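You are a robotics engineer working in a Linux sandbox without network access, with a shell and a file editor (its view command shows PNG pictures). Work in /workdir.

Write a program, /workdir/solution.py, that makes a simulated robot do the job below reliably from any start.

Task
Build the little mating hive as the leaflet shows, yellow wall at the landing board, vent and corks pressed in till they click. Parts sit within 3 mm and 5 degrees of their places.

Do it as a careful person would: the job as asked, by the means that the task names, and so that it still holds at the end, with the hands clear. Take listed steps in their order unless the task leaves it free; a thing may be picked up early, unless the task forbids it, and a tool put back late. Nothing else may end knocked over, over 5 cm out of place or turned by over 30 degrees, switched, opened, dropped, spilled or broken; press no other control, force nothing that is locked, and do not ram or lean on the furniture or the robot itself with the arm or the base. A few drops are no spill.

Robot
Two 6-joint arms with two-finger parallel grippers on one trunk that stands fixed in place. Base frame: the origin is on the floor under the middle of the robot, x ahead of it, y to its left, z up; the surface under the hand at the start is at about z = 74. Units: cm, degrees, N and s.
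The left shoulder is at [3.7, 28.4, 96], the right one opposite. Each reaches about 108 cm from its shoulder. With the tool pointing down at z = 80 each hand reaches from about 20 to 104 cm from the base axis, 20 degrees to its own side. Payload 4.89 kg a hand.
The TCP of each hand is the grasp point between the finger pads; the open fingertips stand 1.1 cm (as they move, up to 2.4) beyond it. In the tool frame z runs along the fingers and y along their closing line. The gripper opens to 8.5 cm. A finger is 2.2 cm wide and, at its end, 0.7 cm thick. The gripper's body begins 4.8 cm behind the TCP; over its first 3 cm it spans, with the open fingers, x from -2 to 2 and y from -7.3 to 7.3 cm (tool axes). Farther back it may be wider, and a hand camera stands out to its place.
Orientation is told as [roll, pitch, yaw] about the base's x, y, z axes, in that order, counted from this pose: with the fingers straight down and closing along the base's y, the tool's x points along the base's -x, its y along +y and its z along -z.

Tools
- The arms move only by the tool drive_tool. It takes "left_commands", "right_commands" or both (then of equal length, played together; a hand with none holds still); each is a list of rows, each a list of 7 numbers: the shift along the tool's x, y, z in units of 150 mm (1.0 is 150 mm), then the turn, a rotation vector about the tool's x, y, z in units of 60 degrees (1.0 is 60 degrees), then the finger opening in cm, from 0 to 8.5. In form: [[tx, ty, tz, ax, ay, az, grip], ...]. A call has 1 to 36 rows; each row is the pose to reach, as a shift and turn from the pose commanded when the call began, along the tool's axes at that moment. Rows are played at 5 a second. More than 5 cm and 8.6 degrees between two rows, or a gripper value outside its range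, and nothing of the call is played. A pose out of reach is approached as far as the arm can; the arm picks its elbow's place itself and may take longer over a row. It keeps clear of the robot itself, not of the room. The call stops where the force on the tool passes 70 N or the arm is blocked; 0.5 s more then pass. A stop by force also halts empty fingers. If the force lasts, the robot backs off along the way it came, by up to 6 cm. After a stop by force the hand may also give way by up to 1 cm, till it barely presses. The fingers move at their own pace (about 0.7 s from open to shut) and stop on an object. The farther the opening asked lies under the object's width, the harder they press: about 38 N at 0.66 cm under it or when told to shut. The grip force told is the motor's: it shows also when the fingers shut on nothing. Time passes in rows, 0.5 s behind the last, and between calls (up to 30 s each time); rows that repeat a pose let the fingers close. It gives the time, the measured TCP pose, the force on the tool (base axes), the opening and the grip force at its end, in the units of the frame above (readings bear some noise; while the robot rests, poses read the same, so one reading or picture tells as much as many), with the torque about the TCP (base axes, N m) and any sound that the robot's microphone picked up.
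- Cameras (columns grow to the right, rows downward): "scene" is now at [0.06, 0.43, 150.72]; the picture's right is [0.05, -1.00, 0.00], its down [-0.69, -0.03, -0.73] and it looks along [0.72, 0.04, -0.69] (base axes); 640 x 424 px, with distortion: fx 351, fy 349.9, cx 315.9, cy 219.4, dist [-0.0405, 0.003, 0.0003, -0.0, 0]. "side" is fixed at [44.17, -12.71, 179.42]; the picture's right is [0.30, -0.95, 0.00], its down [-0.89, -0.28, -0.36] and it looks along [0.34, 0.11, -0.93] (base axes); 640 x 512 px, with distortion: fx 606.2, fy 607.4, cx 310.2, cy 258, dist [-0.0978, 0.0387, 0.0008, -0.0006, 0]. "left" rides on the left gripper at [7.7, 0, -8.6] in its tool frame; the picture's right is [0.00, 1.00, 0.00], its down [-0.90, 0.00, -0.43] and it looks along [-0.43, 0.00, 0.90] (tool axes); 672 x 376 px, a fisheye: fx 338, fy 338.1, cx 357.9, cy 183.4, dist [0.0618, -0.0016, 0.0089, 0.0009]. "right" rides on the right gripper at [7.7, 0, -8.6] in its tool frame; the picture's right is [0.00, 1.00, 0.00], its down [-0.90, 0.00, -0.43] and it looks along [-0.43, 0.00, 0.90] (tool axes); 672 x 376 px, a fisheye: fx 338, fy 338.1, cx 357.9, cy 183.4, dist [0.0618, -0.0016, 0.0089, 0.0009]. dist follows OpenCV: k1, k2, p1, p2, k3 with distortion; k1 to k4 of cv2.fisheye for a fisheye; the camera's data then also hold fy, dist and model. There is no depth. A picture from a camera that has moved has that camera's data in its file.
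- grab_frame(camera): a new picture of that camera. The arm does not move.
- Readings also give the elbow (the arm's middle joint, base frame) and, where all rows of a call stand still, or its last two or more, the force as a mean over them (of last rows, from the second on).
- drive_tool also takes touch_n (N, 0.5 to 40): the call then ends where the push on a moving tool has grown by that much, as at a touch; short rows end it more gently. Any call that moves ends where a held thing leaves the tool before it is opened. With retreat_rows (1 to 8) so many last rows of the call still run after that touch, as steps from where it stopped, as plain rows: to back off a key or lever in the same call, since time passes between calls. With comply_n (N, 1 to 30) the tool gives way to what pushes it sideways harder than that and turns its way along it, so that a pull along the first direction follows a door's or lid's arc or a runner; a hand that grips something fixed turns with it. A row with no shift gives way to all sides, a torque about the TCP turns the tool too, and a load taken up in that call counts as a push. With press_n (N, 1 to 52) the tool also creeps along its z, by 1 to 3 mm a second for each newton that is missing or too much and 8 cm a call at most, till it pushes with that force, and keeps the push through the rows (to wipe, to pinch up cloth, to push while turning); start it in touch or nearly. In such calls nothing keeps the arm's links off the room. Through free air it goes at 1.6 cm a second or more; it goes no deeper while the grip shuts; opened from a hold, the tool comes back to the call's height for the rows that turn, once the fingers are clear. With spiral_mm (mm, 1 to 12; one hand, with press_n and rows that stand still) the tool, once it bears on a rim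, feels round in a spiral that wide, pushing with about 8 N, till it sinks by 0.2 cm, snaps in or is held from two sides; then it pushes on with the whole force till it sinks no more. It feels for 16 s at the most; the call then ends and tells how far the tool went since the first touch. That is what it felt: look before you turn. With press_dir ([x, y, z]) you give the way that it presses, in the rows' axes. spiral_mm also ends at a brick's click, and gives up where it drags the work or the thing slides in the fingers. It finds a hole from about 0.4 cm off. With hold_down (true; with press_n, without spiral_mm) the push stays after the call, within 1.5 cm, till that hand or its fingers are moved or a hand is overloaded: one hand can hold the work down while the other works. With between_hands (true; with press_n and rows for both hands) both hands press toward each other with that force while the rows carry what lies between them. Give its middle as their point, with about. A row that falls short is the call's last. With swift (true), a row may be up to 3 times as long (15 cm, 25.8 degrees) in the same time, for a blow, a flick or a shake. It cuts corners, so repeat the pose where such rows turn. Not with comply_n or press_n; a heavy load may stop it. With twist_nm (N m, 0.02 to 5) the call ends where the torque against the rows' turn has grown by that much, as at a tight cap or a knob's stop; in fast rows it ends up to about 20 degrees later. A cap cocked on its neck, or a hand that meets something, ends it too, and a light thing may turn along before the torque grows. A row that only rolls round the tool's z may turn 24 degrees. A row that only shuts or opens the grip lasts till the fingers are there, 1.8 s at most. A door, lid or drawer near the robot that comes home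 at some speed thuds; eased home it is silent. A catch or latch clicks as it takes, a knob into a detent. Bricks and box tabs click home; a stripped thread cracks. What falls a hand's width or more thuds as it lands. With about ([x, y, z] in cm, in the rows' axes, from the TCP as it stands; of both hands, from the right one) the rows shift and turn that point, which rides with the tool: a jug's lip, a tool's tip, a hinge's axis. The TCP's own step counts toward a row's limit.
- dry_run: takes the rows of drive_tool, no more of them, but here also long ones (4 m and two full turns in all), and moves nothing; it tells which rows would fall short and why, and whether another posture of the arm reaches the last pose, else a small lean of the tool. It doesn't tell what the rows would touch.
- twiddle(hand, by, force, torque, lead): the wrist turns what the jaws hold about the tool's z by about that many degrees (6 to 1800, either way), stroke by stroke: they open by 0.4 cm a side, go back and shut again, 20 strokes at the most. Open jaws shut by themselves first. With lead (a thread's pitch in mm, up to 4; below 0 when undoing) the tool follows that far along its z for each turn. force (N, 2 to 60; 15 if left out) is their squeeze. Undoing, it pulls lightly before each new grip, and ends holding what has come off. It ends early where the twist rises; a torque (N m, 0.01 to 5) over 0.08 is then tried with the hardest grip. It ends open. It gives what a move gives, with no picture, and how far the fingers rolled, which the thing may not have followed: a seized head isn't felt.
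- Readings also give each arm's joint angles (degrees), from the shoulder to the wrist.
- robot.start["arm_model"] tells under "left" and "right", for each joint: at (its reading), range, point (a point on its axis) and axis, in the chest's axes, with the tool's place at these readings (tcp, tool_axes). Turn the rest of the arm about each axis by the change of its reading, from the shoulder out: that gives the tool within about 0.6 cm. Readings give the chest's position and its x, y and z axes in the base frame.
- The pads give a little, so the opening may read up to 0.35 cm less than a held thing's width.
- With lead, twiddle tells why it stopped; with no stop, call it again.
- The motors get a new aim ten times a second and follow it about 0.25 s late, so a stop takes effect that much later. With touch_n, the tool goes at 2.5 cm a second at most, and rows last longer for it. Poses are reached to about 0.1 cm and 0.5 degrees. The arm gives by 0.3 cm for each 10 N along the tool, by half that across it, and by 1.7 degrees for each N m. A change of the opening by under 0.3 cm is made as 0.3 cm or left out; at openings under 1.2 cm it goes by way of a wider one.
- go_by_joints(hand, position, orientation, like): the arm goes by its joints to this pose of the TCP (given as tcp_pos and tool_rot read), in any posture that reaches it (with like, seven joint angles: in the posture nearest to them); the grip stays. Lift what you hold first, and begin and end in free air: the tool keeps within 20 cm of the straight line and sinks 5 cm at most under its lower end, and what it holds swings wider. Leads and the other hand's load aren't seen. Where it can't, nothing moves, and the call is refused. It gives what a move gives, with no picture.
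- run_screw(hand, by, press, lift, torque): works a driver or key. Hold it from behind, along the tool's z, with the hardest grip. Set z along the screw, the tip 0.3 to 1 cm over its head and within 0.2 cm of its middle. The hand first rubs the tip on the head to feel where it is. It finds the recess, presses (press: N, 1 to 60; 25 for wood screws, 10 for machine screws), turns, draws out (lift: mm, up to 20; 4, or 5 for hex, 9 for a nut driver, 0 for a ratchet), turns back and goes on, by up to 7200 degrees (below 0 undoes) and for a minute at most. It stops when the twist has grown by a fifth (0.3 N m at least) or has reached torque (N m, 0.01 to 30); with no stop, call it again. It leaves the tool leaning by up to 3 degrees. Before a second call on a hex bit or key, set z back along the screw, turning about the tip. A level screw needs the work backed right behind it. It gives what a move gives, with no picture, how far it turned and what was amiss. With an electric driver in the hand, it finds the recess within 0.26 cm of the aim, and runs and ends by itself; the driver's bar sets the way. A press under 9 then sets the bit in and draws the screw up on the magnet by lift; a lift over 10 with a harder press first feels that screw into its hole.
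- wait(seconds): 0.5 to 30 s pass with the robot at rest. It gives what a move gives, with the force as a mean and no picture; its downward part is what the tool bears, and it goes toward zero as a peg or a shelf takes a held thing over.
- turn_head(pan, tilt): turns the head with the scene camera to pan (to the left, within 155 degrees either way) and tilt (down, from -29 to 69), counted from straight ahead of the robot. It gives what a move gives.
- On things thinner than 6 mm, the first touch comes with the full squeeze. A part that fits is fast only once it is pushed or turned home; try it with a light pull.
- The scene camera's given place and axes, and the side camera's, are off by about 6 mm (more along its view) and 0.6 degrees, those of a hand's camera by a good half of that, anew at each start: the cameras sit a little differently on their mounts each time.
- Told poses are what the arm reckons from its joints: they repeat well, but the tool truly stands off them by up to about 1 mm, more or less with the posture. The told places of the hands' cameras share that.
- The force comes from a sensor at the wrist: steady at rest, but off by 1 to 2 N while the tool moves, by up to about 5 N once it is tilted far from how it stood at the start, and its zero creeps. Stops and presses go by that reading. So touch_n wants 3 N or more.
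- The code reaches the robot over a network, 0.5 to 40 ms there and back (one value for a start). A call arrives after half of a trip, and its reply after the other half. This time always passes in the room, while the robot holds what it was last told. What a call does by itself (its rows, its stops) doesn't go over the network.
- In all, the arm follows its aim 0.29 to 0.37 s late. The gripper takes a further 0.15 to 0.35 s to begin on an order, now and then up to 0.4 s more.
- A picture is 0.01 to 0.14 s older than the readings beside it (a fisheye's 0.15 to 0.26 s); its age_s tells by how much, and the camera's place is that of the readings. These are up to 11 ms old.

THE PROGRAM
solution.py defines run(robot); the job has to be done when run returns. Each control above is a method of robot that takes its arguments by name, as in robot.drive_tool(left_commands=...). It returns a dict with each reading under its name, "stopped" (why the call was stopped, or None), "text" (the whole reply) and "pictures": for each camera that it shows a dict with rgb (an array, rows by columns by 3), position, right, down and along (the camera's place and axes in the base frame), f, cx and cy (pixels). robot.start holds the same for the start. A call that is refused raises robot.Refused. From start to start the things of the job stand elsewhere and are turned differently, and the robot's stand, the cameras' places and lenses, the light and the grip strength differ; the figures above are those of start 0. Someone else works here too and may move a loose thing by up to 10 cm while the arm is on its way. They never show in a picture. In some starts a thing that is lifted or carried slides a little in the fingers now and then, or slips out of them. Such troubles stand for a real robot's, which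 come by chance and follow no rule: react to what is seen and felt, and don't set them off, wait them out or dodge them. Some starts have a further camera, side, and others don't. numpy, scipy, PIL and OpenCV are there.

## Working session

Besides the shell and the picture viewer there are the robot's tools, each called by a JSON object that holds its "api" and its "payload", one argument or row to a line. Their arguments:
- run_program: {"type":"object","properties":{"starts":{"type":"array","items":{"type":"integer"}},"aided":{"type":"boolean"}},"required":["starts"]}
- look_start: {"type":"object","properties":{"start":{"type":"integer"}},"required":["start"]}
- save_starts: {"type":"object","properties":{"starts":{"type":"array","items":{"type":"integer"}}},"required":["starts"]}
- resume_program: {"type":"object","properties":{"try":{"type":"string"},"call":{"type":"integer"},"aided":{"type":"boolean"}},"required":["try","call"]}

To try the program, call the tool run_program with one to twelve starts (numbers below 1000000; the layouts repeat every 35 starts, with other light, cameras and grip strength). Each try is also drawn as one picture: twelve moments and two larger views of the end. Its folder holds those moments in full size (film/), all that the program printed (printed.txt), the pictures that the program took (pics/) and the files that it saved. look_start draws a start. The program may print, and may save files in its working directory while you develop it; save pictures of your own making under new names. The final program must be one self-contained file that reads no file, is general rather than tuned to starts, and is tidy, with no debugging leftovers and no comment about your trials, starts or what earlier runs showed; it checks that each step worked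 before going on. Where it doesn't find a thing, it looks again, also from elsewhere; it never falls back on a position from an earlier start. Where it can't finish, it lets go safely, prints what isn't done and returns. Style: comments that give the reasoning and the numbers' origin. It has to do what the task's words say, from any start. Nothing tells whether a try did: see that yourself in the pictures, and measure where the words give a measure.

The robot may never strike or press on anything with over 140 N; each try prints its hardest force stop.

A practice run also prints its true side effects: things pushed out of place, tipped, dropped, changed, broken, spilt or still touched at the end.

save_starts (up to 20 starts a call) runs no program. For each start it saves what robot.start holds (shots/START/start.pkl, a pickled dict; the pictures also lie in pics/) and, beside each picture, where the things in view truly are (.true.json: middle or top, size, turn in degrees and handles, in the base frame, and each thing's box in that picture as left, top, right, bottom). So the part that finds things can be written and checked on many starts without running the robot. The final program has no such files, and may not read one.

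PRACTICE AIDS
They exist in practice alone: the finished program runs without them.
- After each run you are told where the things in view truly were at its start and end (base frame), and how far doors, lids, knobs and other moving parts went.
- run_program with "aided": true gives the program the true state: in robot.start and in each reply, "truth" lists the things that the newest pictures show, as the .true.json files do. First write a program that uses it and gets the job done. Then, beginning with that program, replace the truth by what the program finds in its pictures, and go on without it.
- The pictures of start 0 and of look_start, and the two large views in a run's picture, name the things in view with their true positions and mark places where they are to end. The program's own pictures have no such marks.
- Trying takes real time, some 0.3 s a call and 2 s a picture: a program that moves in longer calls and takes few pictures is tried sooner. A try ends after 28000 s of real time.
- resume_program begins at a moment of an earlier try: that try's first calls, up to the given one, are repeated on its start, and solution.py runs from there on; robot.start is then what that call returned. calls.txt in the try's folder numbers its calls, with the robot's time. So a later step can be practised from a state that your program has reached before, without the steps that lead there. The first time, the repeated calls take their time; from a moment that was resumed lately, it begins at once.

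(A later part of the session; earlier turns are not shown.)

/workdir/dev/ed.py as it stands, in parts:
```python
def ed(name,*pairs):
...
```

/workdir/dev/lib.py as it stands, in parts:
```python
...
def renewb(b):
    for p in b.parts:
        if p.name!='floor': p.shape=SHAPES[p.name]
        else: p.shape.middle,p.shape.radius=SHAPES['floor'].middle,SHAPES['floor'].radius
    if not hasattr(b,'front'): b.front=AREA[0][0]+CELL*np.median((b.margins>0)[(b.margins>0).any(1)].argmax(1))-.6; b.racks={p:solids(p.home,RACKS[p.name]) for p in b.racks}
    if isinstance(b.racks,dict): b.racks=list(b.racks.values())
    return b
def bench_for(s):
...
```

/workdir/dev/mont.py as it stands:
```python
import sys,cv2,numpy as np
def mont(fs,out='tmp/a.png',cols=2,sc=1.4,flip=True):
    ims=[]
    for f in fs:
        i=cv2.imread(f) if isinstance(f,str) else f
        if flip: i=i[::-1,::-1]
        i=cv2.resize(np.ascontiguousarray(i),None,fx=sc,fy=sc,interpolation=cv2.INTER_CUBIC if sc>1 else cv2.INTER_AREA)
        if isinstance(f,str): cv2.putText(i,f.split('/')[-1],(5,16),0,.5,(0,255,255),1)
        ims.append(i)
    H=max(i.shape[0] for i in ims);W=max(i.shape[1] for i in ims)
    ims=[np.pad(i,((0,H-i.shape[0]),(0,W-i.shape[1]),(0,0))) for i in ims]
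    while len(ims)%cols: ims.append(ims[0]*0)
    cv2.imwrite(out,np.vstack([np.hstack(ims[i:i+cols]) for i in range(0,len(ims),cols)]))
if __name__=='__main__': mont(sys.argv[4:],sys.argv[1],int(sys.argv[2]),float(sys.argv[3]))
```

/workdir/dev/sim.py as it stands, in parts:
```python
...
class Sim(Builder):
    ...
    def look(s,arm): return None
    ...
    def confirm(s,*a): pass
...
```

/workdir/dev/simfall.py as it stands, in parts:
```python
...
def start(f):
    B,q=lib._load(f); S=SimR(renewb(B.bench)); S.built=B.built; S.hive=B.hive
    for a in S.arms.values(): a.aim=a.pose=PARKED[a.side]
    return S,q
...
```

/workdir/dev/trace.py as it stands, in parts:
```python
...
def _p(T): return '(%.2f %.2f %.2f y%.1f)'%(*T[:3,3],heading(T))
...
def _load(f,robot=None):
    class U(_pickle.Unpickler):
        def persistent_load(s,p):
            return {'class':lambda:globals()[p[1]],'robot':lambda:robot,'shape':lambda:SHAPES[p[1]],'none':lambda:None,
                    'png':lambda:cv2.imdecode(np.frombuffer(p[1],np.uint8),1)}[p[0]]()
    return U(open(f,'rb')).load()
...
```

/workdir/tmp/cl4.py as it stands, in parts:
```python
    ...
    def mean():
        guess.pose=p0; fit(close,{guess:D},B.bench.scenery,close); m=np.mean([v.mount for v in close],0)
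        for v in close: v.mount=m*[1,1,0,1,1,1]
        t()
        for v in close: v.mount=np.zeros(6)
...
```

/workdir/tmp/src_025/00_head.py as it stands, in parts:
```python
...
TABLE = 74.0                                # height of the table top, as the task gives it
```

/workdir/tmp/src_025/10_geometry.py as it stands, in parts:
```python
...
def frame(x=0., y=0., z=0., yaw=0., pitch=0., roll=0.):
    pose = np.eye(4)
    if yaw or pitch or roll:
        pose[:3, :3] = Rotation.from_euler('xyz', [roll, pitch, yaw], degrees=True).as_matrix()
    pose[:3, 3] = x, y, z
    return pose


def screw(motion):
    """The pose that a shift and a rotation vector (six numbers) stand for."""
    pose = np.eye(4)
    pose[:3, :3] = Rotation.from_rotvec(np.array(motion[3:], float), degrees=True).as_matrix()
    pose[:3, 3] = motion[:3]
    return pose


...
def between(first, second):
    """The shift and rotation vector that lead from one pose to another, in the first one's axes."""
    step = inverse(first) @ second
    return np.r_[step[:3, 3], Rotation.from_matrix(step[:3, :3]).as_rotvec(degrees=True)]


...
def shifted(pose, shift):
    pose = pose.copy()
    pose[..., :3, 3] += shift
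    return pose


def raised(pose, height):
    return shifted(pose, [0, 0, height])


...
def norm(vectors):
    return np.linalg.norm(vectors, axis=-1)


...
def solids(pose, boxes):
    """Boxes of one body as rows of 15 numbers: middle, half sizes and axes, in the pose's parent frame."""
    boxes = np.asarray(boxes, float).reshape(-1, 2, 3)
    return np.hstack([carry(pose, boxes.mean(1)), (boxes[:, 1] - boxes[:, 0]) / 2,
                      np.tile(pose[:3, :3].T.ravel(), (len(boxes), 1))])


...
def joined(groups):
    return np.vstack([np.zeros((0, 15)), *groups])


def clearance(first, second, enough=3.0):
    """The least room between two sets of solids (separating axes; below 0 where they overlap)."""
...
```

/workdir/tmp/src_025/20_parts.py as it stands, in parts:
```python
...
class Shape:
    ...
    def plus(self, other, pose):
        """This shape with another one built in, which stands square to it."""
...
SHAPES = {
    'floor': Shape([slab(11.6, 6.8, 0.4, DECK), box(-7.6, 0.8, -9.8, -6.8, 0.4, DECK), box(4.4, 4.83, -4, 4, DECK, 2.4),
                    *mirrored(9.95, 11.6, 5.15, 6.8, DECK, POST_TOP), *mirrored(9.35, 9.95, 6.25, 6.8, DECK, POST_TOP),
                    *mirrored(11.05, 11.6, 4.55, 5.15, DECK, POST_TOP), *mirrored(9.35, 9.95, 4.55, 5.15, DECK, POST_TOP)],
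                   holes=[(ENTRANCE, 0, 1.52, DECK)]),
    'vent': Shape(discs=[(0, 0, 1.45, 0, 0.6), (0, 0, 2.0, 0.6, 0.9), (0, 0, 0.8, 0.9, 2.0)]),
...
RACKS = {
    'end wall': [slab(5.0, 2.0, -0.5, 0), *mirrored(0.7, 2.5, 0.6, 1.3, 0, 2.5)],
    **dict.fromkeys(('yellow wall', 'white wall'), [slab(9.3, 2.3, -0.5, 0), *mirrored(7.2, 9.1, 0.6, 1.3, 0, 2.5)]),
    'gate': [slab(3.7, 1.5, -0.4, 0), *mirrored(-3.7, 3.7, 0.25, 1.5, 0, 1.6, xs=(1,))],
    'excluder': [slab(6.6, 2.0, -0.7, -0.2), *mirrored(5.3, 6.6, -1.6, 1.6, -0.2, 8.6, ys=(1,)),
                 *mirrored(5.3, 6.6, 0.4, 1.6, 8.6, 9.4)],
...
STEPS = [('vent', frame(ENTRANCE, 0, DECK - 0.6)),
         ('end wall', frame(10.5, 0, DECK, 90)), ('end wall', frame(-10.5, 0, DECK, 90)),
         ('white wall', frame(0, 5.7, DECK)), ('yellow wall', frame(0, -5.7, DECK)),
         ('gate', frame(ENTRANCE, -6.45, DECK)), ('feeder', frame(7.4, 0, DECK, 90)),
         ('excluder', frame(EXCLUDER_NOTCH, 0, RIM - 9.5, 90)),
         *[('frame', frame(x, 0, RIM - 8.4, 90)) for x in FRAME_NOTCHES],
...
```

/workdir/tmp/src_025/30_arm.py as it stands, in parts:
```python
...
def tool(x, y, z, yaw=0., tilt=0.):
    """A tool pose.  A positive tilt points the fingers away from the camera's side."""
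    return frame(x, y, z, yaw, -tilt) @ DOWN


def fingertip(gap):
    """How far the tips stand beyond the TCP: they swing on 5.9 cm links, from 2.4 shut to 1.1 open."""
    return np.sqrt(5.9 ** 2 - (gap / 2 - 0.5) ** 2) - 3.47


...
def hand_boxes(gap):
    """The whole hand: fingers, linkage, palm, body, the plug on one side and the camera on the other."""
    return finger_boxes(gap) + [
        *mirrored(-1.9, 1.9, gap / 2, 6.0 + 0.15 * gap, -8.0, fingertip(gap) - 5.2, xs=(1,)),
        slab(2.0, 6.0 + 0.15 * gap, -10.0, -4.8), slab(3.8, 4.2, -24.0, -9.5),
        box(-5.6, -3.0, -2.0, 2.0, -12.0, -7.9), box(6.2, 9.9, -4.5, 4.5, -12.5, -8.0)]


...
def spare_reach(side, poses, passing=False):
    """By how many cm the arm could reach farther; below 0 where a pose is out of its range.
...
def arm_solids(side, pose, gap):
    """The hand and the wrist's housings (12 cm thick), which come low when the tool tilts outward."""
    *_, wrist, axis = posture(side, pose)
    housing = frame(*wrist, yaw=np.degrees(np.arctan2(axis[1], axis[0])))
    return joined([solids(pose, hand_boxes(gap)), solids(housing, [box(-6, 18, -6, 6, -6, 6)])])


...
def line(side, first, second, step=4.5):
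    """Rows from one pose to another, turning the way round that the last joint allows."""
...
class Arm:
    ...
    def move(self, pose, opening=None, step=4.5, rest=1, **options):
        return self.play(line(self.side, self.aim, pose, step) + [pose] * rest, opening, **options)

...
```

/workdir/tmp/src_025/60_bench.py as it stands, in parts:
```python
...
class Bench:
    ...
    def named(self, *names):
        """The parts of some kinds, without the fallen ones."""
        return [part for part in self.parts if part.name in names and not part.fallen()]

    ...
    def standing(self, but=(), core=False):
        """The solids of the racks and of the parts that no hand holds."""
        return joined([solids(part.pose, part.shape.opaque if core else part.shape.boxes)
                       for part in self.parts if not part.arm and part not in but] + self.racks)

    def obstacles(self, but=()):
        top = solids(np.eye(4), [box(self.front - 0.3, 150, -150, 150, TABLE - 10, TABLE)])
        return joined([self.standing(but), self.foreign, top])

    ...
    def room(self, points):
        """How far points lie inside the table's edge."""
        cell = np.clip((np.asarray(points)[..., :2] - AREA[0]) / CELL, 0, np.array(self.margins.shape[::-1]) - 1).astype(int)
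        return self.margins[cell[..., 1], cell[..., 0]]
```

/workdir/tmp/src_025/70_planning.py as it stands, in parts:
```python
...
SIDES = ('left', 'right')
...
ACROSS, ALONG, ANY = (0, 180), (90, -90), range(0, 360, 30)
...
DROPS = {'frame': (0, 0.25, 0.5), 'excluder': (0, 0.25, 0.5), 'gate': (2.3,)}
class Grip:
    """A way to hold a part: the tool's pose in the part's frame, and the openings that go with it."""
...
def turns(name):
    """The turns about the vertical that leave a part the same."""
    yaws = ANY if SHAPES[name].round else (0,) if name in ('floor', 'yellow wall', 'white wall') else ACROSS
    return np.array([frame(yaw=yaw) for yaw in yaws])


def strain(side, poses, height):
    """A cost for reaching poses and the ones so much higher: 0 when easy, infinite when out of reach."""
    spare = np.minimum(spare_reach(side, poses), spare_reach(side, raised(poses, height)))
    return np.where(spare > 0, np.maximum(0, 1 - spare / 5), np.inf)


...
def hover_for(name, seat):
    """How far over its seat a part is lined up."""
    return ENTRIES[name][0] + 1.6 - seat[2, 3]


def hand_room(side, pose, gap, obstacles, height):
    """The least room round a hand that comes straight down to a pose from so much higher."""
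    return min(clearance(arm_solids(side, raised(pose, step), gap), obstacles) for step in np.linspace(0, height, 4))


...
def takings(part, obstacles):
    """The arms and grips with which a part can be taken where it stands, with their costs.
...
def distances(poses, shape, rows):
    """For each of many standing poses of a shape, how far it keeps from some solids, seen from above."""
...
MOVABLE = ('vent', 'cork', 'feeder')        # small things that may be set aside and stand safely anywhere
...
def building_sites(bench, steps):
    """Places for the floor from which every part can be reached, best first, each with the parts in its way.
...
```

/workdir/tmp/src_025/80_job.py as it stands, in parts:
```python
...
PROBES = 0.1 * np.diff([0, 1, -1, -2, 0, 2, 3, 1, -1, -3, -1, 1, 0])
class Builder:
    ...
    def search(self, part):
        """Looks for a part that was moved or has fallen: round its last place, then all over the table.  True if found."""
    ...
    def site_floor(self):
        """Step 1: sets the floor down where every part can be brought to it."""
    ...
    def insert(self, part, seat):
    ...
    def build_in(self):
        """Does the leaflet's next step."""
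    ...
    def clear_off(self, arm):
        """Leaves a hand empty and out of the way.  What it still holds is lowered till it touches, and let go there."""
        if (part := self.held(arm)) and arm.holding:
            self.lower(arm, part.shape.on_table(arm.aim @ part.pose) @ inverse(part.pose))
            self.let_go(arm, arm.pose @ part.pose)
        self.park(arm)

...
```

```bash
cd /workdir && head -3 runs/019_start10/log.txt | cut -c1-200; cat > tmp/t150b.py <<'EOF'
import sys; sys.path.insert(0,'dev')
from lib import *
import lib
for f in ['runs/025_start150/surveyed.pkl','runs/019_start10/surveyed.pkl']:
    bench=renewb(lib._load(f).bench); print(f,bench.front, [lib._p(p.pose) for p in bench.named('gate','crown board','white wall','floor')])
    floor = bench.named('floor')[0]
    sites = np.array([floor.pose] + [frame(x, y, TABLE, yaw) for yaw in (-90, -80, -100, 0, 90, 180)
                                     for x in np.arange(55, 90, 1.0) for y in np.arange(-40, 40, 1.5)])
    plate = np.array([[x, y, 0, 1] for x in (-11.6, 11.6) for y in (-6.8, 6.8)])
    edge = bench.room((sites @ plate.T).transpose(0, 2, 1)).min(1)
    sites, edge = sites[edge > 0.9], edge[edge > 0.9]
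    loose = bench.named(*MOVABLE)
    apart = distances(sites, floor.shape, joined([bench.standing([floor, *loose]), bench.foreign]))
    dg=distances(sites, floor.shape, joined([part.solids() for part in bench.named('gate')]))
    usable = (apart > 1.0) & (dg > 5.5)
    sites,edge,apart,dg=sites[usable],edge[usable],apart[usable],dg[usable]
    def easiest(options, targets, hover):
        return np.min([np.full(len(sites), np.inf)] + [(cost + strain(side, ends @ grip.pose, hover + 1)) for cost, side, grip in options for ends in targets], 0)
    bad=[[] for s in sites]
    for i in np.nonzero(~np.isfinite(easiest(takings(floor, bench.obstacles([floor])), [sites], 10)))[0]: bad[i].append('floor')
    built = floor.shape
    options = {part: takings(part, bench.obstacles([part, floor, *loose])) for part in bench.parts if part is not floor}
    for name, seat in STEPS:
        hive, hover = solids(np.eye(4), built.boxes), hover_for(name, seat)
        @functools.cache
        def fitting(grip):
            return [seat @ turn for turn in turns(name)[::3 if SHAPES[name].round else 1]
                    if clearance(solids(raised(seat @ turn @ grip.pose, max(DROPS.get(name, (0,)))), hand_boxes(grip.release)), hive) > 0.06]
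        for k,part in enumerate(bench.named(name)):
            best = np.min([np.full(len(sites), np.inf)] + [easiest([option], [sites @ end for end in fitting(option[2])], hover) for option in options[part]], 0)
            if name not in MOVABLE:
                for i in np.nonzero(~np.isfinite(best))[0]: bad[i].append(name[:6]+str(k))
        built = built.plus(SHAPES[name], seat)
    print(len(sites))
    for i in sorted(range(len(sites)),key=lambda i:len(set(bad[i])))[:14]: print(lib._p(sites[i]),'edge %.1f apart %.1f gate %.1f'%(edge[i],apart[i],dg[i]),sorted(set(bad[i])))
EOF
./py tmp/t150b.py
```

```text
 18 SURVEY [array([ 0.46, -0.1 , -0.19,  0.09, -0.22,  0.02]), array([-0.01,  0.38, -0.51,  0.  , -0.2 , -0.36])] ['roof 0.81', 'floo 0.67', 'crow 0.72', 'feed 0.72', 'yell 0.66', 'excl 0.74', 'fram 0
 18 SITE (70.00 -34.00 74.00 y-90.0) []
 19 PLAN floor (95.75 5.72 74.00 y-88.7) left grip [-10.47  -6.3   13.95] tilt -15 drop 0 cost 0.6
runs/025_start150/surveyed.pkl 62.7 ['(95.80 5.99 74.00 y-88.6)', '(85.33 26.76 74.00 y-178.8)', '(89.21 -10.98 74.50 y-179.9)', '(70.16 -8.84 74.40 y90.1)']
182
(71.00 -40.00 74.00 y-90.0) edge 1.8 apart 1.0 gate 16.9 ['crown 0']
(71.00 -38.50 74.00 y-90.0) edge 1.8 apart 1.0 gate 15.4 ['crown 0']
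(81.00 5.00 74.00 y-80.0) edge 9.6 apart 1.8 gate 5.6 ['white 0']
(81.00 6.50 74.00 y-80.0) edge 9.6 apart 1.5 gate 5.8 ['white 0']
(82.00 5.00 74.00 y-80.0) edge 10.8 apart 1.5 gate 6.6 ['white 0']
(75.00 9.50 74.00 y0.0) edge 0.9 apart 4.1 gate 5.8 ['end wa0', 'end wa1']
(75.00 11.00 74.00 y0.0) edge 0.9 apart 2.6 gate 7.3 ['end wa0', 'end wa1']
(75.00 12.50 74.00 y0.0) edge 0.9 apart 1.1 gate 8.8 ['end wa0', 'end wa1']
(76.00 9.50 74.00 y0.0) edge 1.8 apart 4.1 gate 5.8 ['end wa0', 'end wa1']
(76.00 11.00 74.00 y0.0) edge 1.8 apart 2.6 gate 7.3 ['end wa0', 'end wa1']
(76.00 12.50 74.00 y0.0) edge 1.8 apart 1.1 gate 8.8 ['end wa0', 'end wa1']
(77.00 9.50 74.00 y0.0) edge 3.0 apart 4.1 gate 5.8 ['end wa0', 'end wa1']
(77.00 11.00 74.00 y0.0) edge 3.0 apart 2.6 gate 7.3 ['end wa0', 'end wa1']
(77.00 12.50 74.00 y0.0) edge 3.0 apart 1.1 gate 8.8 ['end wa0', 'end wa1']
runs/019_start10/surveyed.pkl 62.4 ['(95.75 5.72 74.00 y-88.7)', '(85.36 26.46 74.00 y-179.0)', '(89.16 -11.18 74.50 y180.0)', '(70.16 -9.06 74.40 y90.2)']
164
(70.00 -37.00 74.00 y-90.0) edge 0.9 apart 2.0 gate 13.6 []
(70.00 -35.50 74.00 y-90.0) edge 0.9 apart 2.0 gate 12.1 []
(70.00 -34.00 74.00 y-90.0) edge 0.9 apart 1.1 gate 10.6 []
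(71.00 -35.50 74.00 y-90.0) edge 2.1 apart 1.0 gate 12.1 []
(70.00 -40.00 74.00 y-90.0) edge 0.9 apart 2.0 gate 16.6 ['crown 0']
(70.00 -38.50 74.00 y-90.0) edge 0.9 apart 2.0 gate 15.1 ['crown 0']
(81.00 5.00 74.00 y-80.0) edge 9.9 apart 1.9 gate 5.6 ['white 0']
(81.00 6.50 74.00 y-80.0) edge 9.9 apart 1.2 gate 5.9 ['white 0']
(82.00 5.00 74.00 y-80.0) edge 11.1 apart 1.7 gate 6.6 ['white 0']
(75.00 9.50 74.00 y0.0) edge 1.2 apart 3.8 gate 6.1 ['end wa0', 'end wa1']
(75.00 11.00 74.00 y0.0) edge 1.2 apart 2.3 gate 7.6 ['end wa0', 'end wa1']
(76.00 9.50 74.00 y0.0) edge 2.1 apart 3.8 gate 6.1 ['end wa0', 'end wa1']
(76.00 11.00 74.00 y0.0) edge 2.1 apart 2.3 gate 7.6 ['end wa0', 'end wa1']
(77.00 9.50 74.00 y0.0) edge 3.3 apart 3.8 gate 6.1 ['end wa0', 'end wa1']
```

```bash
cd /workdir && cat > dev/takes.py <<'EOF'
"""dev: errors of the survey's pose and of the close look at each take"""
import sys,glob,re,collections,numpy as np
np.set_printoptions(suppress=True,precision=2,linewidth=200)
D=collections.defaultdict(list)
for r in sys.argv[1:]:
  for f in sorted(glob.glob('runs/%s_start*/log.txt'%r)):
    L=open(f).read().split('\n'); seen=set()
    for a,b in zip(L,L[1:]):
        m=re.match(r'\s*\d+ PLAN (.*?) (\(.*?\)) (\w+) grip.* tilt (\S+)',a); n=re.match(r'\s*\d+\s+sight#\d+ (.*?)  sup (\S+) hits \d+ \[(.*?)\] TRUE-est \[(.*?)\] yaw (\S+)',b)
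        if m and n and m[1]==n[1]:
            c=np.array(n[3].split(),float); e=np.array(n[4].split(),float)
            if np.linalg.norm(e[:2])<1 and np.linalg.norm(c[:2])<1 and (m[1]!='yellow wall' or 1): D[m[1]].append((*(e+c[:3])[:2],*e[:2],abs(float(m[4])),float(n[2]),f[5:17],m[3]))
for k,v in D.items():
    A=np.array([x[:6] for x in v]); rms=lambda x:np.sqrt((x**2).mean(0))
    print('%-12s n%3d'%(k,len(A)),'before',rms(A[:,:2]),abs(A[:,:2]).max(0),'after',rms(A[:,2:4]),abs(A[:,2:4]).max(0),'mean',rms((A[:,:2]+A[:,2:4])/2),abs((A[:,:2]+A[:,2:4])/2).max(0))
for k,v in D.items():
    for x in v:
        if max(abs(x[2]),abs(x[3]))>.22: print(k,np.array(x[:6]),x[6:])
EOF
./py dev/takes.py 019 020 022 023 025
```

```text
floor        n 53 before [0.07 0.08] [0.14 0.23] after [0.08 0.11] [0.27 0.35] mean [0.07 0.08] [0.19 0.22]
vent         n 61 before [0.06 0.09] [0.15 0.21] after [0.1  0.08] [0.31 0.31] mean [0.07 0.07] [0.17 0.17]
end wall     n100 before [0.09 0.09] [0.58 0.57] after [0.09 0.06] [0.58 0.38] mean [0.08 0.07] [0.58 0.39]
white wall   n 55 before [0.05 0.09] [0.12 0.36] after [0.07 0.09] [0.27 0.38] mean [0.05 0.09] [0.13 0.34]
yellow wall  n 52 before [0.06 0.08] [0.17 0.31] after [0.06 0.09] [0.23 0.32] mean [0.05 0.08] [0.12 0.28]
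gate         n 43 before [0.07 0.05] [0.14 0.13] after [0.09 0.12] [0.31 0.43] mean [0.06 0.06] [0.14 0.2 ]
feeder       n 71 before [0.07 0.06] [0.24 0.16] after [0.1  0.08] [0.29 0.21] mean [0.07 0.06] [0.17 0.16]
excluder     n 42 before [0.06 0.07] [0.14 0.39] after [0.11 0.1 ] [0.26 0.23] mean [0.07 0.07] [0.14 0.28]
frame        n162 before [0.05 0.05] [0.15 0.15] after [0.05 0.04] [0.29 0.11] mean [0.04 0.04] [0.14 0.12]
crown board  n 42 before [0.07 0.07] [0.22 0.13] after [0.13 0.15] [0.26 0.28] mean [0.08 0.1 ] [0.2  0.21]
cork         n 43 before [0.05 0.06] [0.13 0.17] after [0.07 0.07] [0.2  0.15] mean [0.04 0.05] [0.11 0.14]
roof         n 39 before [0.08 0.08] [0.17 0.18] after [0.12 0.06] [0.33 0.13] mean [0.09 0.06] [0.24 0.14]
floor [-0.11  0.02 -0.27 -0.15  0.    0.81] ('019_start34/', 'right')
floor [0.   0.02 0.1  0.35 0.   0.79] ('020_start110', 'right')
vent [ 0.02 -0.01  0.04  0.31 15.    0.45] ('019_start31/', 'left')
vent [ 0.01  0.02  0.31 -0.07 33.    0.79] ('025_start148', 'right')
end wall [-0.03 -0.39 -0.2  -0.38  0.    0.69] ('022_start124', 'right')
end wall [-0.58 -0.09 -0.58  0.06  0.    0.56] ('023_start132', 'left')
end wall [-0.43 -0.06 -0.28  0.11  0.    0.5 ] ('023_start132', 'left')
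white wall [ 0.02 -0.3   0.07 -0.38  0.    0.51] ('022_start122', 'right')
white wall [-0.04 -0.36 -0.1  -0.3  15.    0.59] ('022_start124', 'right')
white wall [-0.01  0.04  0.27  0.2   0.    0.81] ('023_start132', 'left')
white wall [ 0.04 -0.06  0.04 -0.26 15.    0.84] ('023_start136', 'left')
yellow wall [0.03 0.22 0.01 0.32 0.   0.55] ('020_start109', 'right')
yellow wall [0.11 0.31 0.13 0.24 0.   0.5 ] ('022_start122', 'right')
yellow wall [-0.02  0.05  0.23  0.21 15.    0.81] ('023_start132', 'left')
gate [ 0.08  0.03  0.06 -0.43 17.    0.51] ('019_start8/l', 'left')
gate [ 0.05  0.04 -0.27  0.06 17.    0.6 ] ('020_start107', 'left')
gate [-0.09  0.08 -0.11 -0.23 17.    0.49] ('025_start140', 'left')
gate [-0.02  0.02  0.31  0.01 17.    0.59] ('025_start141', 'left')
gate [-0.08  0.02 -0.13 -0.25 17.    0.57] ('025_start142', 'left')
gate [-0.04  0.02  0.03 -0.31 17.    0.51] ('025_start145', 'left')
feeder [-0.06  0.02 -0.29  0.1   0.    0.71] ('023_start132', 'left')
excluder [-0.03 -0.04 -0.08  0.23 15.    0.86] ('023_start132', 'left')
excluder [ 0.03  0.   -0.26 -0.03  0.    0.85] ('025_start141', 'right')
frame [ 0.01 -0.11 -0.29 -0.07  0.    0.69] ('020_start109', 'right')
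frame [ 0.    0.05 -0.25  0.08 15.    0.86] ('023_start128', 'right')
crown board [ 0.03 -0.09  0.02 -0.27 30.    0.71] ('019_start16/', 'left')
crown board [-0.02  0.02  0.23  0.02  0.    0.81] ('019_start32/', 'left')
crown board [ 0.02 -0.02  0.25 -0.04  0.    0.75] ('019_start32/', 'left')
crown board [ 0.09 -0.06 -0.12 -0.24  0.    0.82] ('019_start34/', 'left')
crown board [ 0.01 -0.11 -0.25 -0.11 15.    0.72] ('019_start4/l', 'left')
crown board [ 0.07 -0.09 -0.12 -0.24  0.    0.78] ('019_start8/l', 'left')
crown board [-0.01 -0.08  0.1  -0.25 15.    0.75] ('020_start109', 'left')
crown board [-0.07  0.13  0.04  0.28  0.    0.78] ('023_start132', 'left')
crown board [-0.14 -0.02 -0.26 -0.02  0.    0.82] ('023_start134', 'left')
crown board [ 0.07 -0.03  0.25 -0.13  0.    0.78] ('025_start141', 'left')
roof [ 0.13  0.09  0.23 -0.01 15.    0.8 ] ('019_start27/', 'left')
roof [-0.15  0.06 -0.33  0.08 30.    0.83] ('022_start125', 'left')
```

```bash
cd /workdir && cat dev/ed.py && cat src/10_geometry.py | sed -n 1,80p
```

```text
def ed(name,*pairs):
    import glob
    p=glob.glob('/workdir/src/%s*.py'%name)[0] if name[0].isdigit() else '/workdir/'+name; s=open(p).read()
    for a,b in zip(pairs[::2],pairs[1::2]):
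        if isinstance(a,tuple):
            i=s.index(a[0]); j=s.index(a[1],i) if a[1] else len(s); s=s[:i]+b+s[j:]
        else:
            assert s.count(a)==1,(s.count(a),a); s=s.replace(a,b)
    open(p,'w').write(s)


# ---------------------------------------------------------------- geometry

def frame(x=0., y=0., z=0., yaw=0., pitch=0., roll=0.):
    pose = np.eye(4)
    if yaw or pitch or roll:
        pose[:3, :3] = Rotation.from_euler('xyz', [roll, pitch, yaw], degrees=True).as_matrix()
    pose[:3, 3] = x, y, z
    return pose


def screw(motion):
    """The pose that a shift and a rotation vector (six numbers) stand for."""
    pose = np.eye(4)
    pose[:3, :3] = Rotation.from_rotvec(np.array(motion[3:], float), degrees=True).as_matrix()
    pose[:3, 3] = motion[:3]
    return pose


def screws(motions):
    poses = np.tile(np.eye(4), (len(motions), 1, 1))
    poses[:, :3, :3], poses[:, :3, 3] = Rotation.from_rotvec(motions[:, 3:], degrees=True).as_matrix(), motions[:, :3]
    return poses


def between(first, second):
    """The shift and rotation vector that lead from one pose to another, in the first one's axes."""
    step = inverse(first) @ second
    return np.r_[step[:3, 3], Rotation.from_matrix(step[:3, :3]).as_rotvec(degrees=True)]


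def inverse(pose):
    return np.linalg.inv(pose)


def carry(pose, points):
    return np.asarray(points, float) @ pose[:3, :3].T + pose[:3, 3]


def shifted(pose, shift):
    pose = pose.copy()
    pose[..., :3, 3] += shift
    return pose


def raised(pose, height):
    return shifted(pose, [0, 0, height])


def heading(pose):
    return np.degrees(np.arctan2(pose[..., 1, 0], pose[..., 0, 0]))


def lean_of(pose):
    return np.degrees(np.arctan2(norm(pose[:2, 2]), pose[2, 2]))


def turn_between(first, second):
    """By how much one pose is turned from another about the vertical."""
    swing = second @ inverse(first)
    return np.degrees(np.arctan2(swing[1, 0] - swing[0, 1], swing[0, 0] + swing[1, 1]))


def slid(pose, goal):
    """A pose that is slid and turned on its support, to come as near to a goal as it can."""
    pose = frame(yaw=turn_between(pose, goal)) @ pose
    pose[:2, 3] = goal[:2, 3]
    return pose


def wrap(angle):
    return (angle + 180) % 360 - 180


def norm(vectors):
    return np.linalg.norm(vectors, axis=-1)


def unit(vectors):
```

```bash
cd /workdir && for r in 019 023 025; do for f in runs/${r}_start*/log.txt; do awk '/STEP 5 gate/{p=1} /STEP 6/{p=0} p&&/bears|touched/{print FILENAME, $0}' $f | cut -c6-140; done; done | head -70
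```

```text
019_start24/log.txt 207    touched 2.66
019_start30/log.txt 203    touched 5.35
019_start30/log.txt 213    bears 3.65 [ 1.1  -0.84  5.5   5.96  8.03 -4.  ] -0.97 0.0 [0. 0.]
019_start30/log.txt 214    bears 3.65 [-1.25 -2.04  5.8   7.94 11.04 19.  ] -0.24 0.05 [0.1 0. ]
019_start30/log.txt 220    touched 2.98
019_start30/log.txt 225    bears 2.23 [ 1.21 -1.54  8.56 15.02 -2.92 -2.  ] -0.18 0.05 [-0.1 -0.2]
019_start31/log.txt 245    touched 2.35
019_start8/log.txt 201    touched 5.49
019_start8/log.txt 206    touched 4.85
019_start8/log.txt 214    bears 3.65 [  0.76  -0.01   6.05  21.03 -16.97   2.  ] 0.78 0.0 [0. 0.]
019_start8/log.txt 215    bears 3.65 [  1.69  -2.78   6.47  20.    -1.97 -33.  ] -0.44 -0.05 [0.  0.1]
019_start8/log.txt 221    touched 3.11
019_start8/log.txt 226    touched 2.89
019_start8/log.txt 228    bears 2.59 [ 1.17 -2.72  5.75  8.01 -7.99 -2.  ] 0.09 0.0 [0.1 0.1]
019_start8/log.txt 229    bears 2.59 [  0.69   0.95   5.9   29.02 -11.96  -1.  ] 0.51 0.0 [-0.1 -0.1]
019_start8/log.txt 230    bears 2.59 [ 1.07  2.71  5.86 12.01 -6.98 46.  ] 0.06 -0.05 [-0.1 -0.2]
019_start8/log.txt 231    bears 2.59 [  1.65   0.25   5.82   9.02 -11.99  37.  ] 0.17 -0.05 [0.1 0. ]
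019_start8/log.txt 232    bears 2.59 [ 2.47 -4.99  5.64  6.02 -9.99 34.  ] -0.26 -0.05 [0.3 0.2]
019_start8/log.txt 233    bears 2.59 [ 1.71 -6.15  5.43  7.02 -9.99 19.  ] 0.02 -0.05 [0.4 0.3]
019_start8/log.txt 235    bears 2.44 [  1.77  -0.55   7.97   4.08 -50.99   2.  ] 1.9 -0.05 [0.2 0.1]
023_start130/log.txt 225    touched 2.68
023_start137/log.txt 231    touched 2.54
025_start140/log.txt 237    bears 3.65 [ 1.28 -0.43  6.14 18.03 -4.87 -5.  ] -0.12 0.0 [0. 0.]
025_start140/log.txt 242    bears 3.05 [ 0.31 -3.33  5.51 15.03 -3.9  -9.  ] 0.15 0.0 [0.1 0.1]
025_start140/log.txt 246    bears 2.6 [-0.23  1.58  6.31 28.99  1.2  -1.  ] 0.0 0.0 [-0.1 -0.1]
025_start140/log.txt 247    bears 2.6 [-0.64  3.08  6.24 29.99  1.21  1.  ] 0.13 0.0 [-0.2 -0.2]
025_start140/log.txt 248    bears 2.6 [ 0.07 -0.2   6.63 15.01 -1.9  -4.  ] 0.08 0.0 [0. 0.]
025_start140/log.txt 249    bears 2.6 [ 0.88 -4.04  6.78  1.01 -0.99 -4.  ] -0.21 0.0 [0.2 0.2]
025_start140/log.txt 250    bears 2.6 [ 1.14 -5.53  6.54  3.    0.02  1.  ] -0.35 0.0 [0.3 0.3]
025_start140/log.txt 251    bears 2.6 [ -0.53  -1.08   5.84   6.1  -14.96 -48.  ] 1.13 0.05 [0.1 0.3]
025_start140/log.txt 253    bears 2.45 [  0.39   0.56   8.15  -1.67 -47.01  16.  ] 2.04 0.0 [0.1 0.1]
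025_start140/log.txt 254    bears 2.45 [ 3.44  0.25  7.55 -0.94 -8.01 56.  ] -0.52 -0.05 [ 0.1 -0.1]
025_start140/log.txt 255    bears 2.45 [ -1.99   1.45   7.2    6.26 -36.96 -42.  ] 2.45 0.0 [-0.1 -0.1]
025_start140/log.txt 256    bears 2.45 [ 2.64  3.3   7.96 16.03 -3.89 41.  ] -0.48 -0.05 [-0.1 -0.3]
025_start140/log.txt 257    bears 2.45 [ -0.98   4.32   6.25   8.08 -10.94 -46.  ] 0.96 0.0 [-0.3 -0.3]
025_start140/log.txt 258    bears 2.45 [  0.3    0.43   6.23   4.13 -18.97 -72.  ] 1.03 -0.05 [-0.3 -0.1]
025_start140/log.txt 259    bears 2.45 [ -0.67   0.29   5.98   3.13 -17.98 -97.  ] 1.34 -0.1 [-0.3  0.1]
025_start140/log.txt 260    bears 2.45 [  1.9    1.61   6.12   7.15 -21.95 -29.  ] 0.71 -0.15 [-0.3  0. ]
025_start141/log.txt 236    touched 2.97
025_start141/log.txt 240    bears 2.37 [  1.16   3.38   7.57   7.    -0.03 -25.  ] -0.31 0.0 [0. 0.]
025_start142/log.txt 221    touched 2.91
025_start142/log.txt 225    bears 2.31 [ 1.15  0.61  6.88 12.11 -7.84  1.  ] 0.08 0.0 [0. 0.]
025_start145/log.txt 246    touched 2.59
025_start145/log.txt 248    bears 2.29 [-0.27  0.87  5.46 -3.97 -8.02 16.  ] 0.64 0.0 [0. 0.]
025_start151/log.txt 220    touched 2.61
025_start151/log.txt 223    bears 2.16 [ 1.03  0.35  7.9  -1.11 -7.99 -2.  ] 0.11 0.0 [0. 0.]
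```

```bash
cd /workdir && cat > tmp/e1.py <<'EOF'
import sys; sys.path.insert(0,'dev')
from ed import ed
ed('80',
"""            self.confirm([self.look(arm)], part)
            pose = part.pose @ grip.pose
""",
"""            before = part.pose
            self.confirm([self.look(arm)], part)
            # One near picture measures no better than the earlier ones together, so a small difference is split.
            if norm((difference := between(before, part.pose))[:3]) < 0.5:
                part.pose = before @ screw(difference / 2)
            pose = part.pose @ grip.pose
""",
"""                if height < max(0.5, drop + 0.15):
""",
"""                if height < max(0.5, 1.2 * drop):
""",
"""                if tries[ends].max() == len(PROBES):
                    return False
""",
"""                if tries[ends].max() == len(PROBES):
                    along, across[:] = 0.0, 0.0                 # drawn out askew, it would take its guides along
                    arm.move(pose(height))
                    return False
""")
ed('70',
"'gate': (2.3,)}","'gate': (2.7,)}",
"""            tips = tips @ frame(x=1.1 - 0.13)
""",
"""            tips = tips @ frame(x=1.1 - 0.13)
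        elif SHAPES[name].round:
            # A round part meets the pads only along one upright line, so their lower corner is brought near to that.
            tips = shifted(tips, tips[:3, 2] * [1, 1, 0])
""",
"for x in np.arange(55, 90, 1.0) for y in np.arange(-40, 40, 1.5)])","for x in np.arange(55, 90, 0.5) for y in np.arange(-40, 40, 1.5)])",
"    sites, edge = sites[edge > 0.9], edge[edge > 0.9]\n","    sites, edge = sites[edge > 0], edge[edge > 0]           # the floor's feet stand well inside its plate\n")
EOF
./py tmp/e1.py
cat > dev/simnoise.py <<'EOF'
"""dev: planning-only simulation of real surveys with noise: simnoise.py out.txt seeds layouts..."""
from sim import *
import re
Sim.check_seat=lambda s,*a: True
def surveys(L): return [f for f in sorted(glob.glob('/workdir/runs/0[12]*_start*/surveyed.pkl')) if int(re.search(r'start(\d+)',f)[1])%35==L and int(f.split('/')[-2][:3])>=19]
def one(a):
    L,seed=a; fs=surveys(L); rng=np.random.default_rng(seed*100+L)
    B=renewb(lib._load(fs[seed%len(fs)]).bench) if fs else bench_for(L)
    if seed:
        common=rng.normal(0,.1,2)
        for p in B.parts: p.pose=p.home=shifted(p.pose,[*common+rng.normal(0,.06,2),0])@frame(yaw=rng.normal(0,.2))
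        B.racks=[solids(p.pose,RACKS[p.name]) for p in B.parts if p.name in RACKS]
        B.margins=np.maximum(B.margins-rng.choice([0,.3,.6]),0)
    S=Sim(B); t=time.time()
    try:
        S.site_floor(); S.notes.append('site '+lib._p(S.hive.pose)+' %.0fs'%(time.time()-t))
        while S.built<len(STEPS): S.build_in()
        [S.clear_off(a) for a in S.arms.values()]; r='ok'
    except Trouble as e: r='FAIL '+str(e)
    return '%d/%d%s %s %.0fs '%(L,seed,'' if fs else '*',r,time.time()-t)+' '.join(S.notes)
if __name__=='__main__':
    from multiprocessing import Pool
    with open(sys.argv[1],'w') as o:
        for l in Pool(2).imap(one,[(int(L),int(s)) for s in sys.argv[2].split(',') for L in sys.argv[3:]]): print(l,file=o,flush=True)
EOF
time ./py dev/simnoise.py tmp/sn0.txt 0,1,2,3 8 10; cat tmp/sn0.txt
```

```text
8/0 ok 20s cork:r0/0.0 floor:r0/0.1 site (70.50 6.50 74.00 y180.0) 12s vent:r36/4.7 gate:l17 d2.7/1.0 exclu:r0 d0.5/0.5 frame:r15 d0.5/1.6 frame:r0 d0.5/1.2 frame:r0 d0.5/0.8 frame:r0 d0.5/0.6
10/0 ok 17s floor:l15/0.6 site (69.50 -29.50 74.00 y-90.0) 9s gate:r17 d2.7/0.7 exclu:r0 d0.5/0.5 frame:r15 d0.5/1.3 frame:r15 d0.5/1.1 frame:r0 d0.5/1.1 frame:r0 d0.5/0.8 roof:l30/2.8
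8/1 ok 18s cork:r0/0.0 floor:r0/0.1 site (70.50 6.50 74.00 y180.0) 10s vent:r36/4.8 gate:l17 d2.7/1.0 exclu:r0 d0.5/0.5 frame:r15 d0.5/1.4 frame:r0 d0.5/1.2 frame:r0 d0.5/0.8 frame:r0 d0.5/0.6
10/1 ok 15s floor:l15/0.6 site (70.00 -29.50 74.00 y-90.0) 7s gate:r17 d2.7/0.7 exclu:r0 d0.5/0.5 frame:r15 d0.5/1.4 frame:r15 d0.5/1.2 frame:r0 d0.5/1.1 frame:r0 d0.5/0.8 crown:l30/2.9 roof:l30/2.8
8/2 FAIL no place for the hive within reach 6s 
10/2 ok 15s floor:l15/0.6 site (69.50 -29.50 74.00 y-90.0) 7s gate:r17 d2.7/0.7 exclu:r0 d0.5/0.5 frame:r15 d0.5/1.4 frame:r15 d0.5/1.1 frame:r0 d0.5/1.1 frame:r0 d0.5/0.7 roof:l30/2.8
8/3 ok 18s cork:r0/0.0 floor:r0/0.1 site (70.50 6.50 74.00 y180.0) 10s vent:r36/4.8 gate:l17 d2.7/1.0 exclu:r0 d0.5/0.5 frame:r15 d0.5/1.4 frame:r0 d0.5/1.3 frame:r0 d0.5/0.7 frame:r0 d0.5/0.6
10/3 ok 15s floor:l15/0.6 site (70.00 -29.50 74.00 y-90.0) 8s gate:r17 d2.7/0.7 exclu:r0 d0.5/0.5 frame:r15 d0.5/1.4 frame:r15 d0.5/1.1 frame:r15 d0.5/1.1 frame:r0 d0.5/0.8 crown:l30/2.9 roof:l30/2.8
real	1m5.863s
user	2m2.701s
sys	0m1.320s
```

```bash
cd /workdir && cat > tmp/t8.py <<'EOF'
import sys; sys.path.insert(0,'dev')
from lib import *
import lib
b=renewb(lib._load('runs/025_start148/surveyed.pkl').bench); p=b.named('vent')[0]
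fl=b.named('floor')[0]; fl.pose=frame(70.5,6.5,74,180)
obs=b.obstacles([p]); print(b.foreign[:,:6][abs(b.foreign[:,1]+7)<25])
for side in SIDES:
  for t in range(24,67,3):
    best=[]
    for yaw in range(0,360,5):
      for tt in (t,-t):
        tips=tool(0,0,1.0+1.1*abs(np.sin(np.radians(tt))),yaw,tt); tips=shifted(tips,tips[:3,2]*[1,1,0]); pose=p.pose@tips@frame(z=-fingertip(1.6))
        sp=min(spare_reach(side,pose),spare_reach(side,raised(pose,5)))
        if sp>-1.5: best.append((round(float(sp),2),round(hand_room(side,pose,3.8,obs,6),2),yaw,tt))
    ok=[x for x in best if x[1]>.08]
    print(side,t,len(best),max(ok,default=None),max(best,default=None))
EOF
./py tmp/t8.py
```

```text
[[109.2   -1.6   88.     2.7    0.3   14.  ]
 [109.2    0.35  88.     2.7    1.35  14.  ]
 [109.2    3.35  88.     2.7    1.35  14.  ]
 [109.2    6.35  88.     2.7    1.35  14.  ]
 [109.2    9.35  88.     2.7    1.35  14.  ]
 [109.35  12.35  88.     2.55   1.35  14.  ]
 [108.15  15.35  88.     1.35   1.35  14.  ]]
left 24 0 None None
left 27 0 None None
left 30 0 None None
left 33 0 None None
left 36 0 None None
left 39 0 None None
left 42 0 None None
left 45 0 None None
left 48 0 None None
left 51 7 None (-1.22, np.float64(-6.1), 330, 51)
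left 54 6 None (-1.02, np.float64(-6.31), 330, 54)
left 57 6 None (-0.91, np.float64(-6.64), 330, 57)
left 60 6 None (-0.91, np.float64(-6.9), 330, 60)
left 63 6 None (-1.01, np.float64(-7.01), 330, 63)
left 66 3 None (-1.22, np.float64(-6.91), 330, 66)
right 24 7 None (-1.29, np.float64(-2.26), 20, 24)
right 27 18 (-0.9, np.float64(0.58), 220, -27) (-0.24, np.float64(-2.91), 20, 27)
right 30 26 (-0.28, np.float64(0.24), 180, -30) (0.75, np.float64(-3.57), 20, 30)
right 33 30 (-0.05, np.float64(0.12), 230, -33) (1.6, np.float64(-4.25), 20, 33)
right 36 30 (0.44, np.float64(0.22), 350, 36) (2.37, np.float64(-4.5), 20, 36)
right 39 34 None (3.05, np.float64(-4.43), 20, 39)
right 42 34 None (3.64, np.float64(-4.37), 20, 42)
right 45 35 (-1.23, np.float64(0.46), 250, -45) (4.13, np.float64(-4.32), 20, 45)
right 48 35 None (4.53, np.float64(-4.29), 20, 48)
right 51 34 None (4.82, np.float64(-5.31), 20, 51)
right 54 34 None (5.02, np.float64(-6.61), 20, 54)
right 57 34 None (5.1, np.float64(-8.02), 20, 57)
right 60 34 None (5.09, np.float64(-9.46), 20, 60)
right 63 33 None (4.96, np.float64(-10.69), 20, 63)
right 66 30 None (4.73, np.float64(-10.38), 20, 66)
```

```bash
cd /workdir && cat >> tmp/t8.py <<'EOF'
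print()
named={q.name+str(i):q.solids() for i,q in enumerate(b.parts) if q is not p}; named['foreign']=b.foreign; named['racks']=joined(b.racks); named['table']=obs[-1:]
for yaw,tt in [(350,36),(355,36),(0,36),(350,39),(345,39),(340,42),(0,33),(180,-33),(230,-36),(250,-48)]:
    tips=tool(0,0,1.0+1.1*abs(np.sin(np.radians(tt))),yaw,tt); tips=shifted(tips,tips[:3,2]*[1,1,0]); pose=p.pose@tips@frame(z=-fingertip(1.6))
    A=arm_solids('right',pose,3.8); r=sorted((round(float(clearance(A[i:i+1],s)),2),i,k) for i in range(len(A)) for k,s in named.items())[:4]
    print(yaw,tt,'%.2f %.2f'%(spare_reach('right',pose),spare_reach('right',raised(pose,5))),r)
print(len(A))
EOF
./py tmp/t8.py | tail -12
```

```text
350 36 0.44 0.55 [(0.22, 8, 'white wall10'), (0.24, 9, 'white wall10'), (0.28, 11, 'white wall10'), (0.37, 12, 'floor1')]
355 36 0.99 1.12 [(-0.68, 11, 'white wall10'), (-0.51, 9, 'white wall10'), (0.58, 8, 'white wall10'), (1.13, 0, 'table')]
0 36 1.46 1.59 [(-1.67, 11, 'white wall10'), (-0.93, 9, 'white wall10'), (0.87, 8, 'white wall10'), (0.97, 8, 'yellow wall4')]
350 39 0.97 1.16 [(-0.35, 8, 'white wall10'), (-0.07, 12, 'floor1'), (0.24, 9, 'white wall10'), (0.31, 11, 'white wall10')]
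345 39 0.29 0.46 [(-1.25, 12, 'floor1'), (-0.75, 8, 'white wall10'), (0.39, 7, 'white wall10'), (0.6, 12, 'end wall11')]
340 42 -0.10 0.13 [(-2.94, 12, 'floor1'), (-0.73, 8, 'white wall10'), (-0.39, 7, 'white wall10'), (-0.39, 12, 'end wall11')]
0 33 0.77 0.83 [(-1.67, 11, 'white wall10'), (-0.34, 9, 'white wall10'), (1.13, 0, 'table'), (1.13, 1, 'table')]
180 -33 -0.50 -0.50 [(-0.34, 9, 'white wall10'), (0.88, 10, 'white wall10'), (1.13, 0, 'table'), (1.13, 1, 'table')]
230 -36 0.64 0.70 [(-0.35, 10, 'yellow wall4'), (0.04, 8, 'white wall10'), (0.27, 9, 'white wall10'), (1.0, 7, 'white wall10')]
250 -48 -0.95 -0.73 [(-0.37, 12, 'frame6'), (-0.37, 12, 'frame7'), (-0.37, 12, 'frame8'), (-0.37, 12, 'frame9')]
13
```

```bash
cd /workdir && cat > tmp/e2.py <<'EOF'
import sys; sys.path.insert(0,'dev')
from ed import ed
ed('70',
("    found = []\n    for (x, y), yaw, tilt in","def turns("),
'''    # A round part meets the pads only along one upright line, so a tilted hand goes ahead till their lower corner
    # is near that line.  At the end of the reach it has to do without.
    shortfalls = (0, 1) if fine and yaws is ANY else (0,)
    found = []
    for (x, y), yaw, tilt, short in itertools.product(places, range(0, 360, 5) if fine and yaws is ANY else yaws, tilts, shortfalls):
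        tips = tool(x, y, lowest + 1.1 * abs(np.sin(np.radians(tilt))), yaw, tilt)
        if name == 'gate':
            # No finger fits between gate and wall: the pads take its edges, flush with its inner face.
            tips = tips @ frame(x=1.1 - 0.13)
        elif SHAPES[name].round and not short:
            tips = shifted(tips, tips[:3, 2] * [1, 1, 0])
        pose = tips @ frame(z=-fingertip(width))
        if (clearance(solids(pose, hand_boxes(opening)[2:]), solids(np.eye(4), SHAPES[name].boxes)) > 0.02
                and clearance(solids(pose, hand_boxes(width)), solids(np.eye(4), posts)) > 0):
            off_middle = 0 if name == 'floor' else np.hypot(x, y)
            found.append(Grip(pose, width, opening, release, (tilt / 20) ** 2 + 0.3 * off_middle + 1.5 * short))
    return found


''')
EOF
./py tmp/e2.py; time ./py dev/simnoise.py tmp/sn0.txt 0,1,2,3,4,5,6,7,8,9 8; cut -c1-130 tmp/sn0.txt
```

```text
8/0 ok 31s cork:r0/0.0 floor:r0/0.1 site (70.50 6.50 74.00 y180.0) 17s vent:r36/4.7 gate:l17 d2.7/1.0 exclu:r0 d0.5/0.5 frame:r15 
8/1 ok 32s cork:r0/0.0 floor:r0/0.1 site (70.50 6.50 74.00 y180.0) 17s vent:r36/4.8 gate:l17 d2.7/1.0 exclu:r0 d0.5/0.5 frame:r15 
8/2 FAIL no place for the hive within reach 9s 
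8/3 ok 27s cork:r0/0.0 floor:r0/0.1 site (70.50 6.50 74.00 y180.0) 14s vent:r36/4.8 gate:l17 d2.7/1.0 exclu:r0 d0.5/0.5 frame:r15 
8/4 ok 27s cork:r0/0.0 floor:r0/0.1 site (71.00 6.50 74.00 y180.0) 14s vent:r30/3.9 gate:l17 d2.7/1.0 exclu:r0 d0.5/0.5 frame:r15 
8/5 ok 26s cork:r0/0.0 floor:r0/0.1 site (70.50 6.50 74.00 y180.0) 14s vent:r36/4.8 gate:l17 d2.7/1.0 exclu:r0 d0.5/0.5 frame:r15 
8/6 ok 30s cork:r0/0.0 floor:r0/0.1 site (70.50 6.50 74.00 y180.0) 17s vent:r36/4.7 gate:l17 d2.7/1.0 exclu:r0 d0.5/0.5 frame:r15 
8/7 ok 27s cork:r0/0.0 floor:r0/0.1 site (70.50 6.50 74.00 y180.0) 14s vent:r36/4.9 gate:l17 d2.7/1.0 exclu:r0 d0.5/0.5 frame:r15 
8/8 ok 27s cork:r0/0.0 floor:r0/0.1 site (71.00 6.50 74.00 y180.0) 14s vent:r30/3.9 gate:l17 d2.7/1.0 exclu:r0 d0.5/0.5 frame:r15 
8/9 ok 27s cork:r0/0.0 floor:r0/0.1 site (70.50 6.50 74.00 y180.0) 14s vent:r30/3.9 gate:l17 d2.7/1.0 exclu:r0 d0.5/0.5 frame:r15 
real	2m20.271s
user	4m3.481s
sys	0m2.327s
```

```bash
cd /workdir && cat > tmp/t82.py <<'EOF'
import sys; sys.path.insert(0,'dev')
from simnoise import *
L,seed=8,2
fs=surveys(L); print(fs); rng=np.random.default_rng(seed*100+L)
B=renewb(lib._load(fs[seed%len(fs)]).bench); common=rng.normal(0,.1,2)
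for p in B.parts: p.pose=p.home=shifted(p.pose,[*common+rng.normal(0,.06,2),0])@frame(yaw=rng.normal(0,.2))
B.racks=[solids(p.pose,RACKS[p.name]) for p in B.parts if p.name in RACKS]
B.margins=np.maximum(B.margins-rng.choice([0,.3,.6]),0)
v=B.named('vent')[0]; fl=B.named('floor')[0]; print(lib._p(v.pose),[lib._p(p.pose) for p in B.named('white wall')])
for c,s,g in takings(v,B.obstacles([v,fl])): print('%.1f'%c,s,g.pose[:3,3],g.pose[:3,2])
w0=lib.workable
def w(bench,site,in_way,steps):
    r=w0(bench,site,in_way,steps); print(' site',lib._p(site),[p.name for p in in_way],r); return r
lib.workable=w
for s,i in building_sites(B,STEPS): print(lib._p(s),i); break
EOF
./py tmp/t82.py
```

```text
['/workdir/runs/019_start8/surveyed.pkl', '/workdir/runs/025_start148/surveyed.pkl']
(103.15 -7.92 74.00 y0.5) ['(84.13 -11.41 74.50 y-179.9)']
4.4 right [-0.82  0.15  3.61] [ 0.58 -0.1  -0.81]
5.4 right [-1.3   0.23  3.63] [ 0.54 -0.09 -0.84]
3.6 right [-0.58 -0.41  3.65] [ 0.41  0.29 -0.87]
5.4 right [-1.3   0.23  3.63] [ 0.54 -0.09 -0.84]
4.4 right [-0.82  0.15  3.61] [ 0.58 -0.1  -0.81]
```

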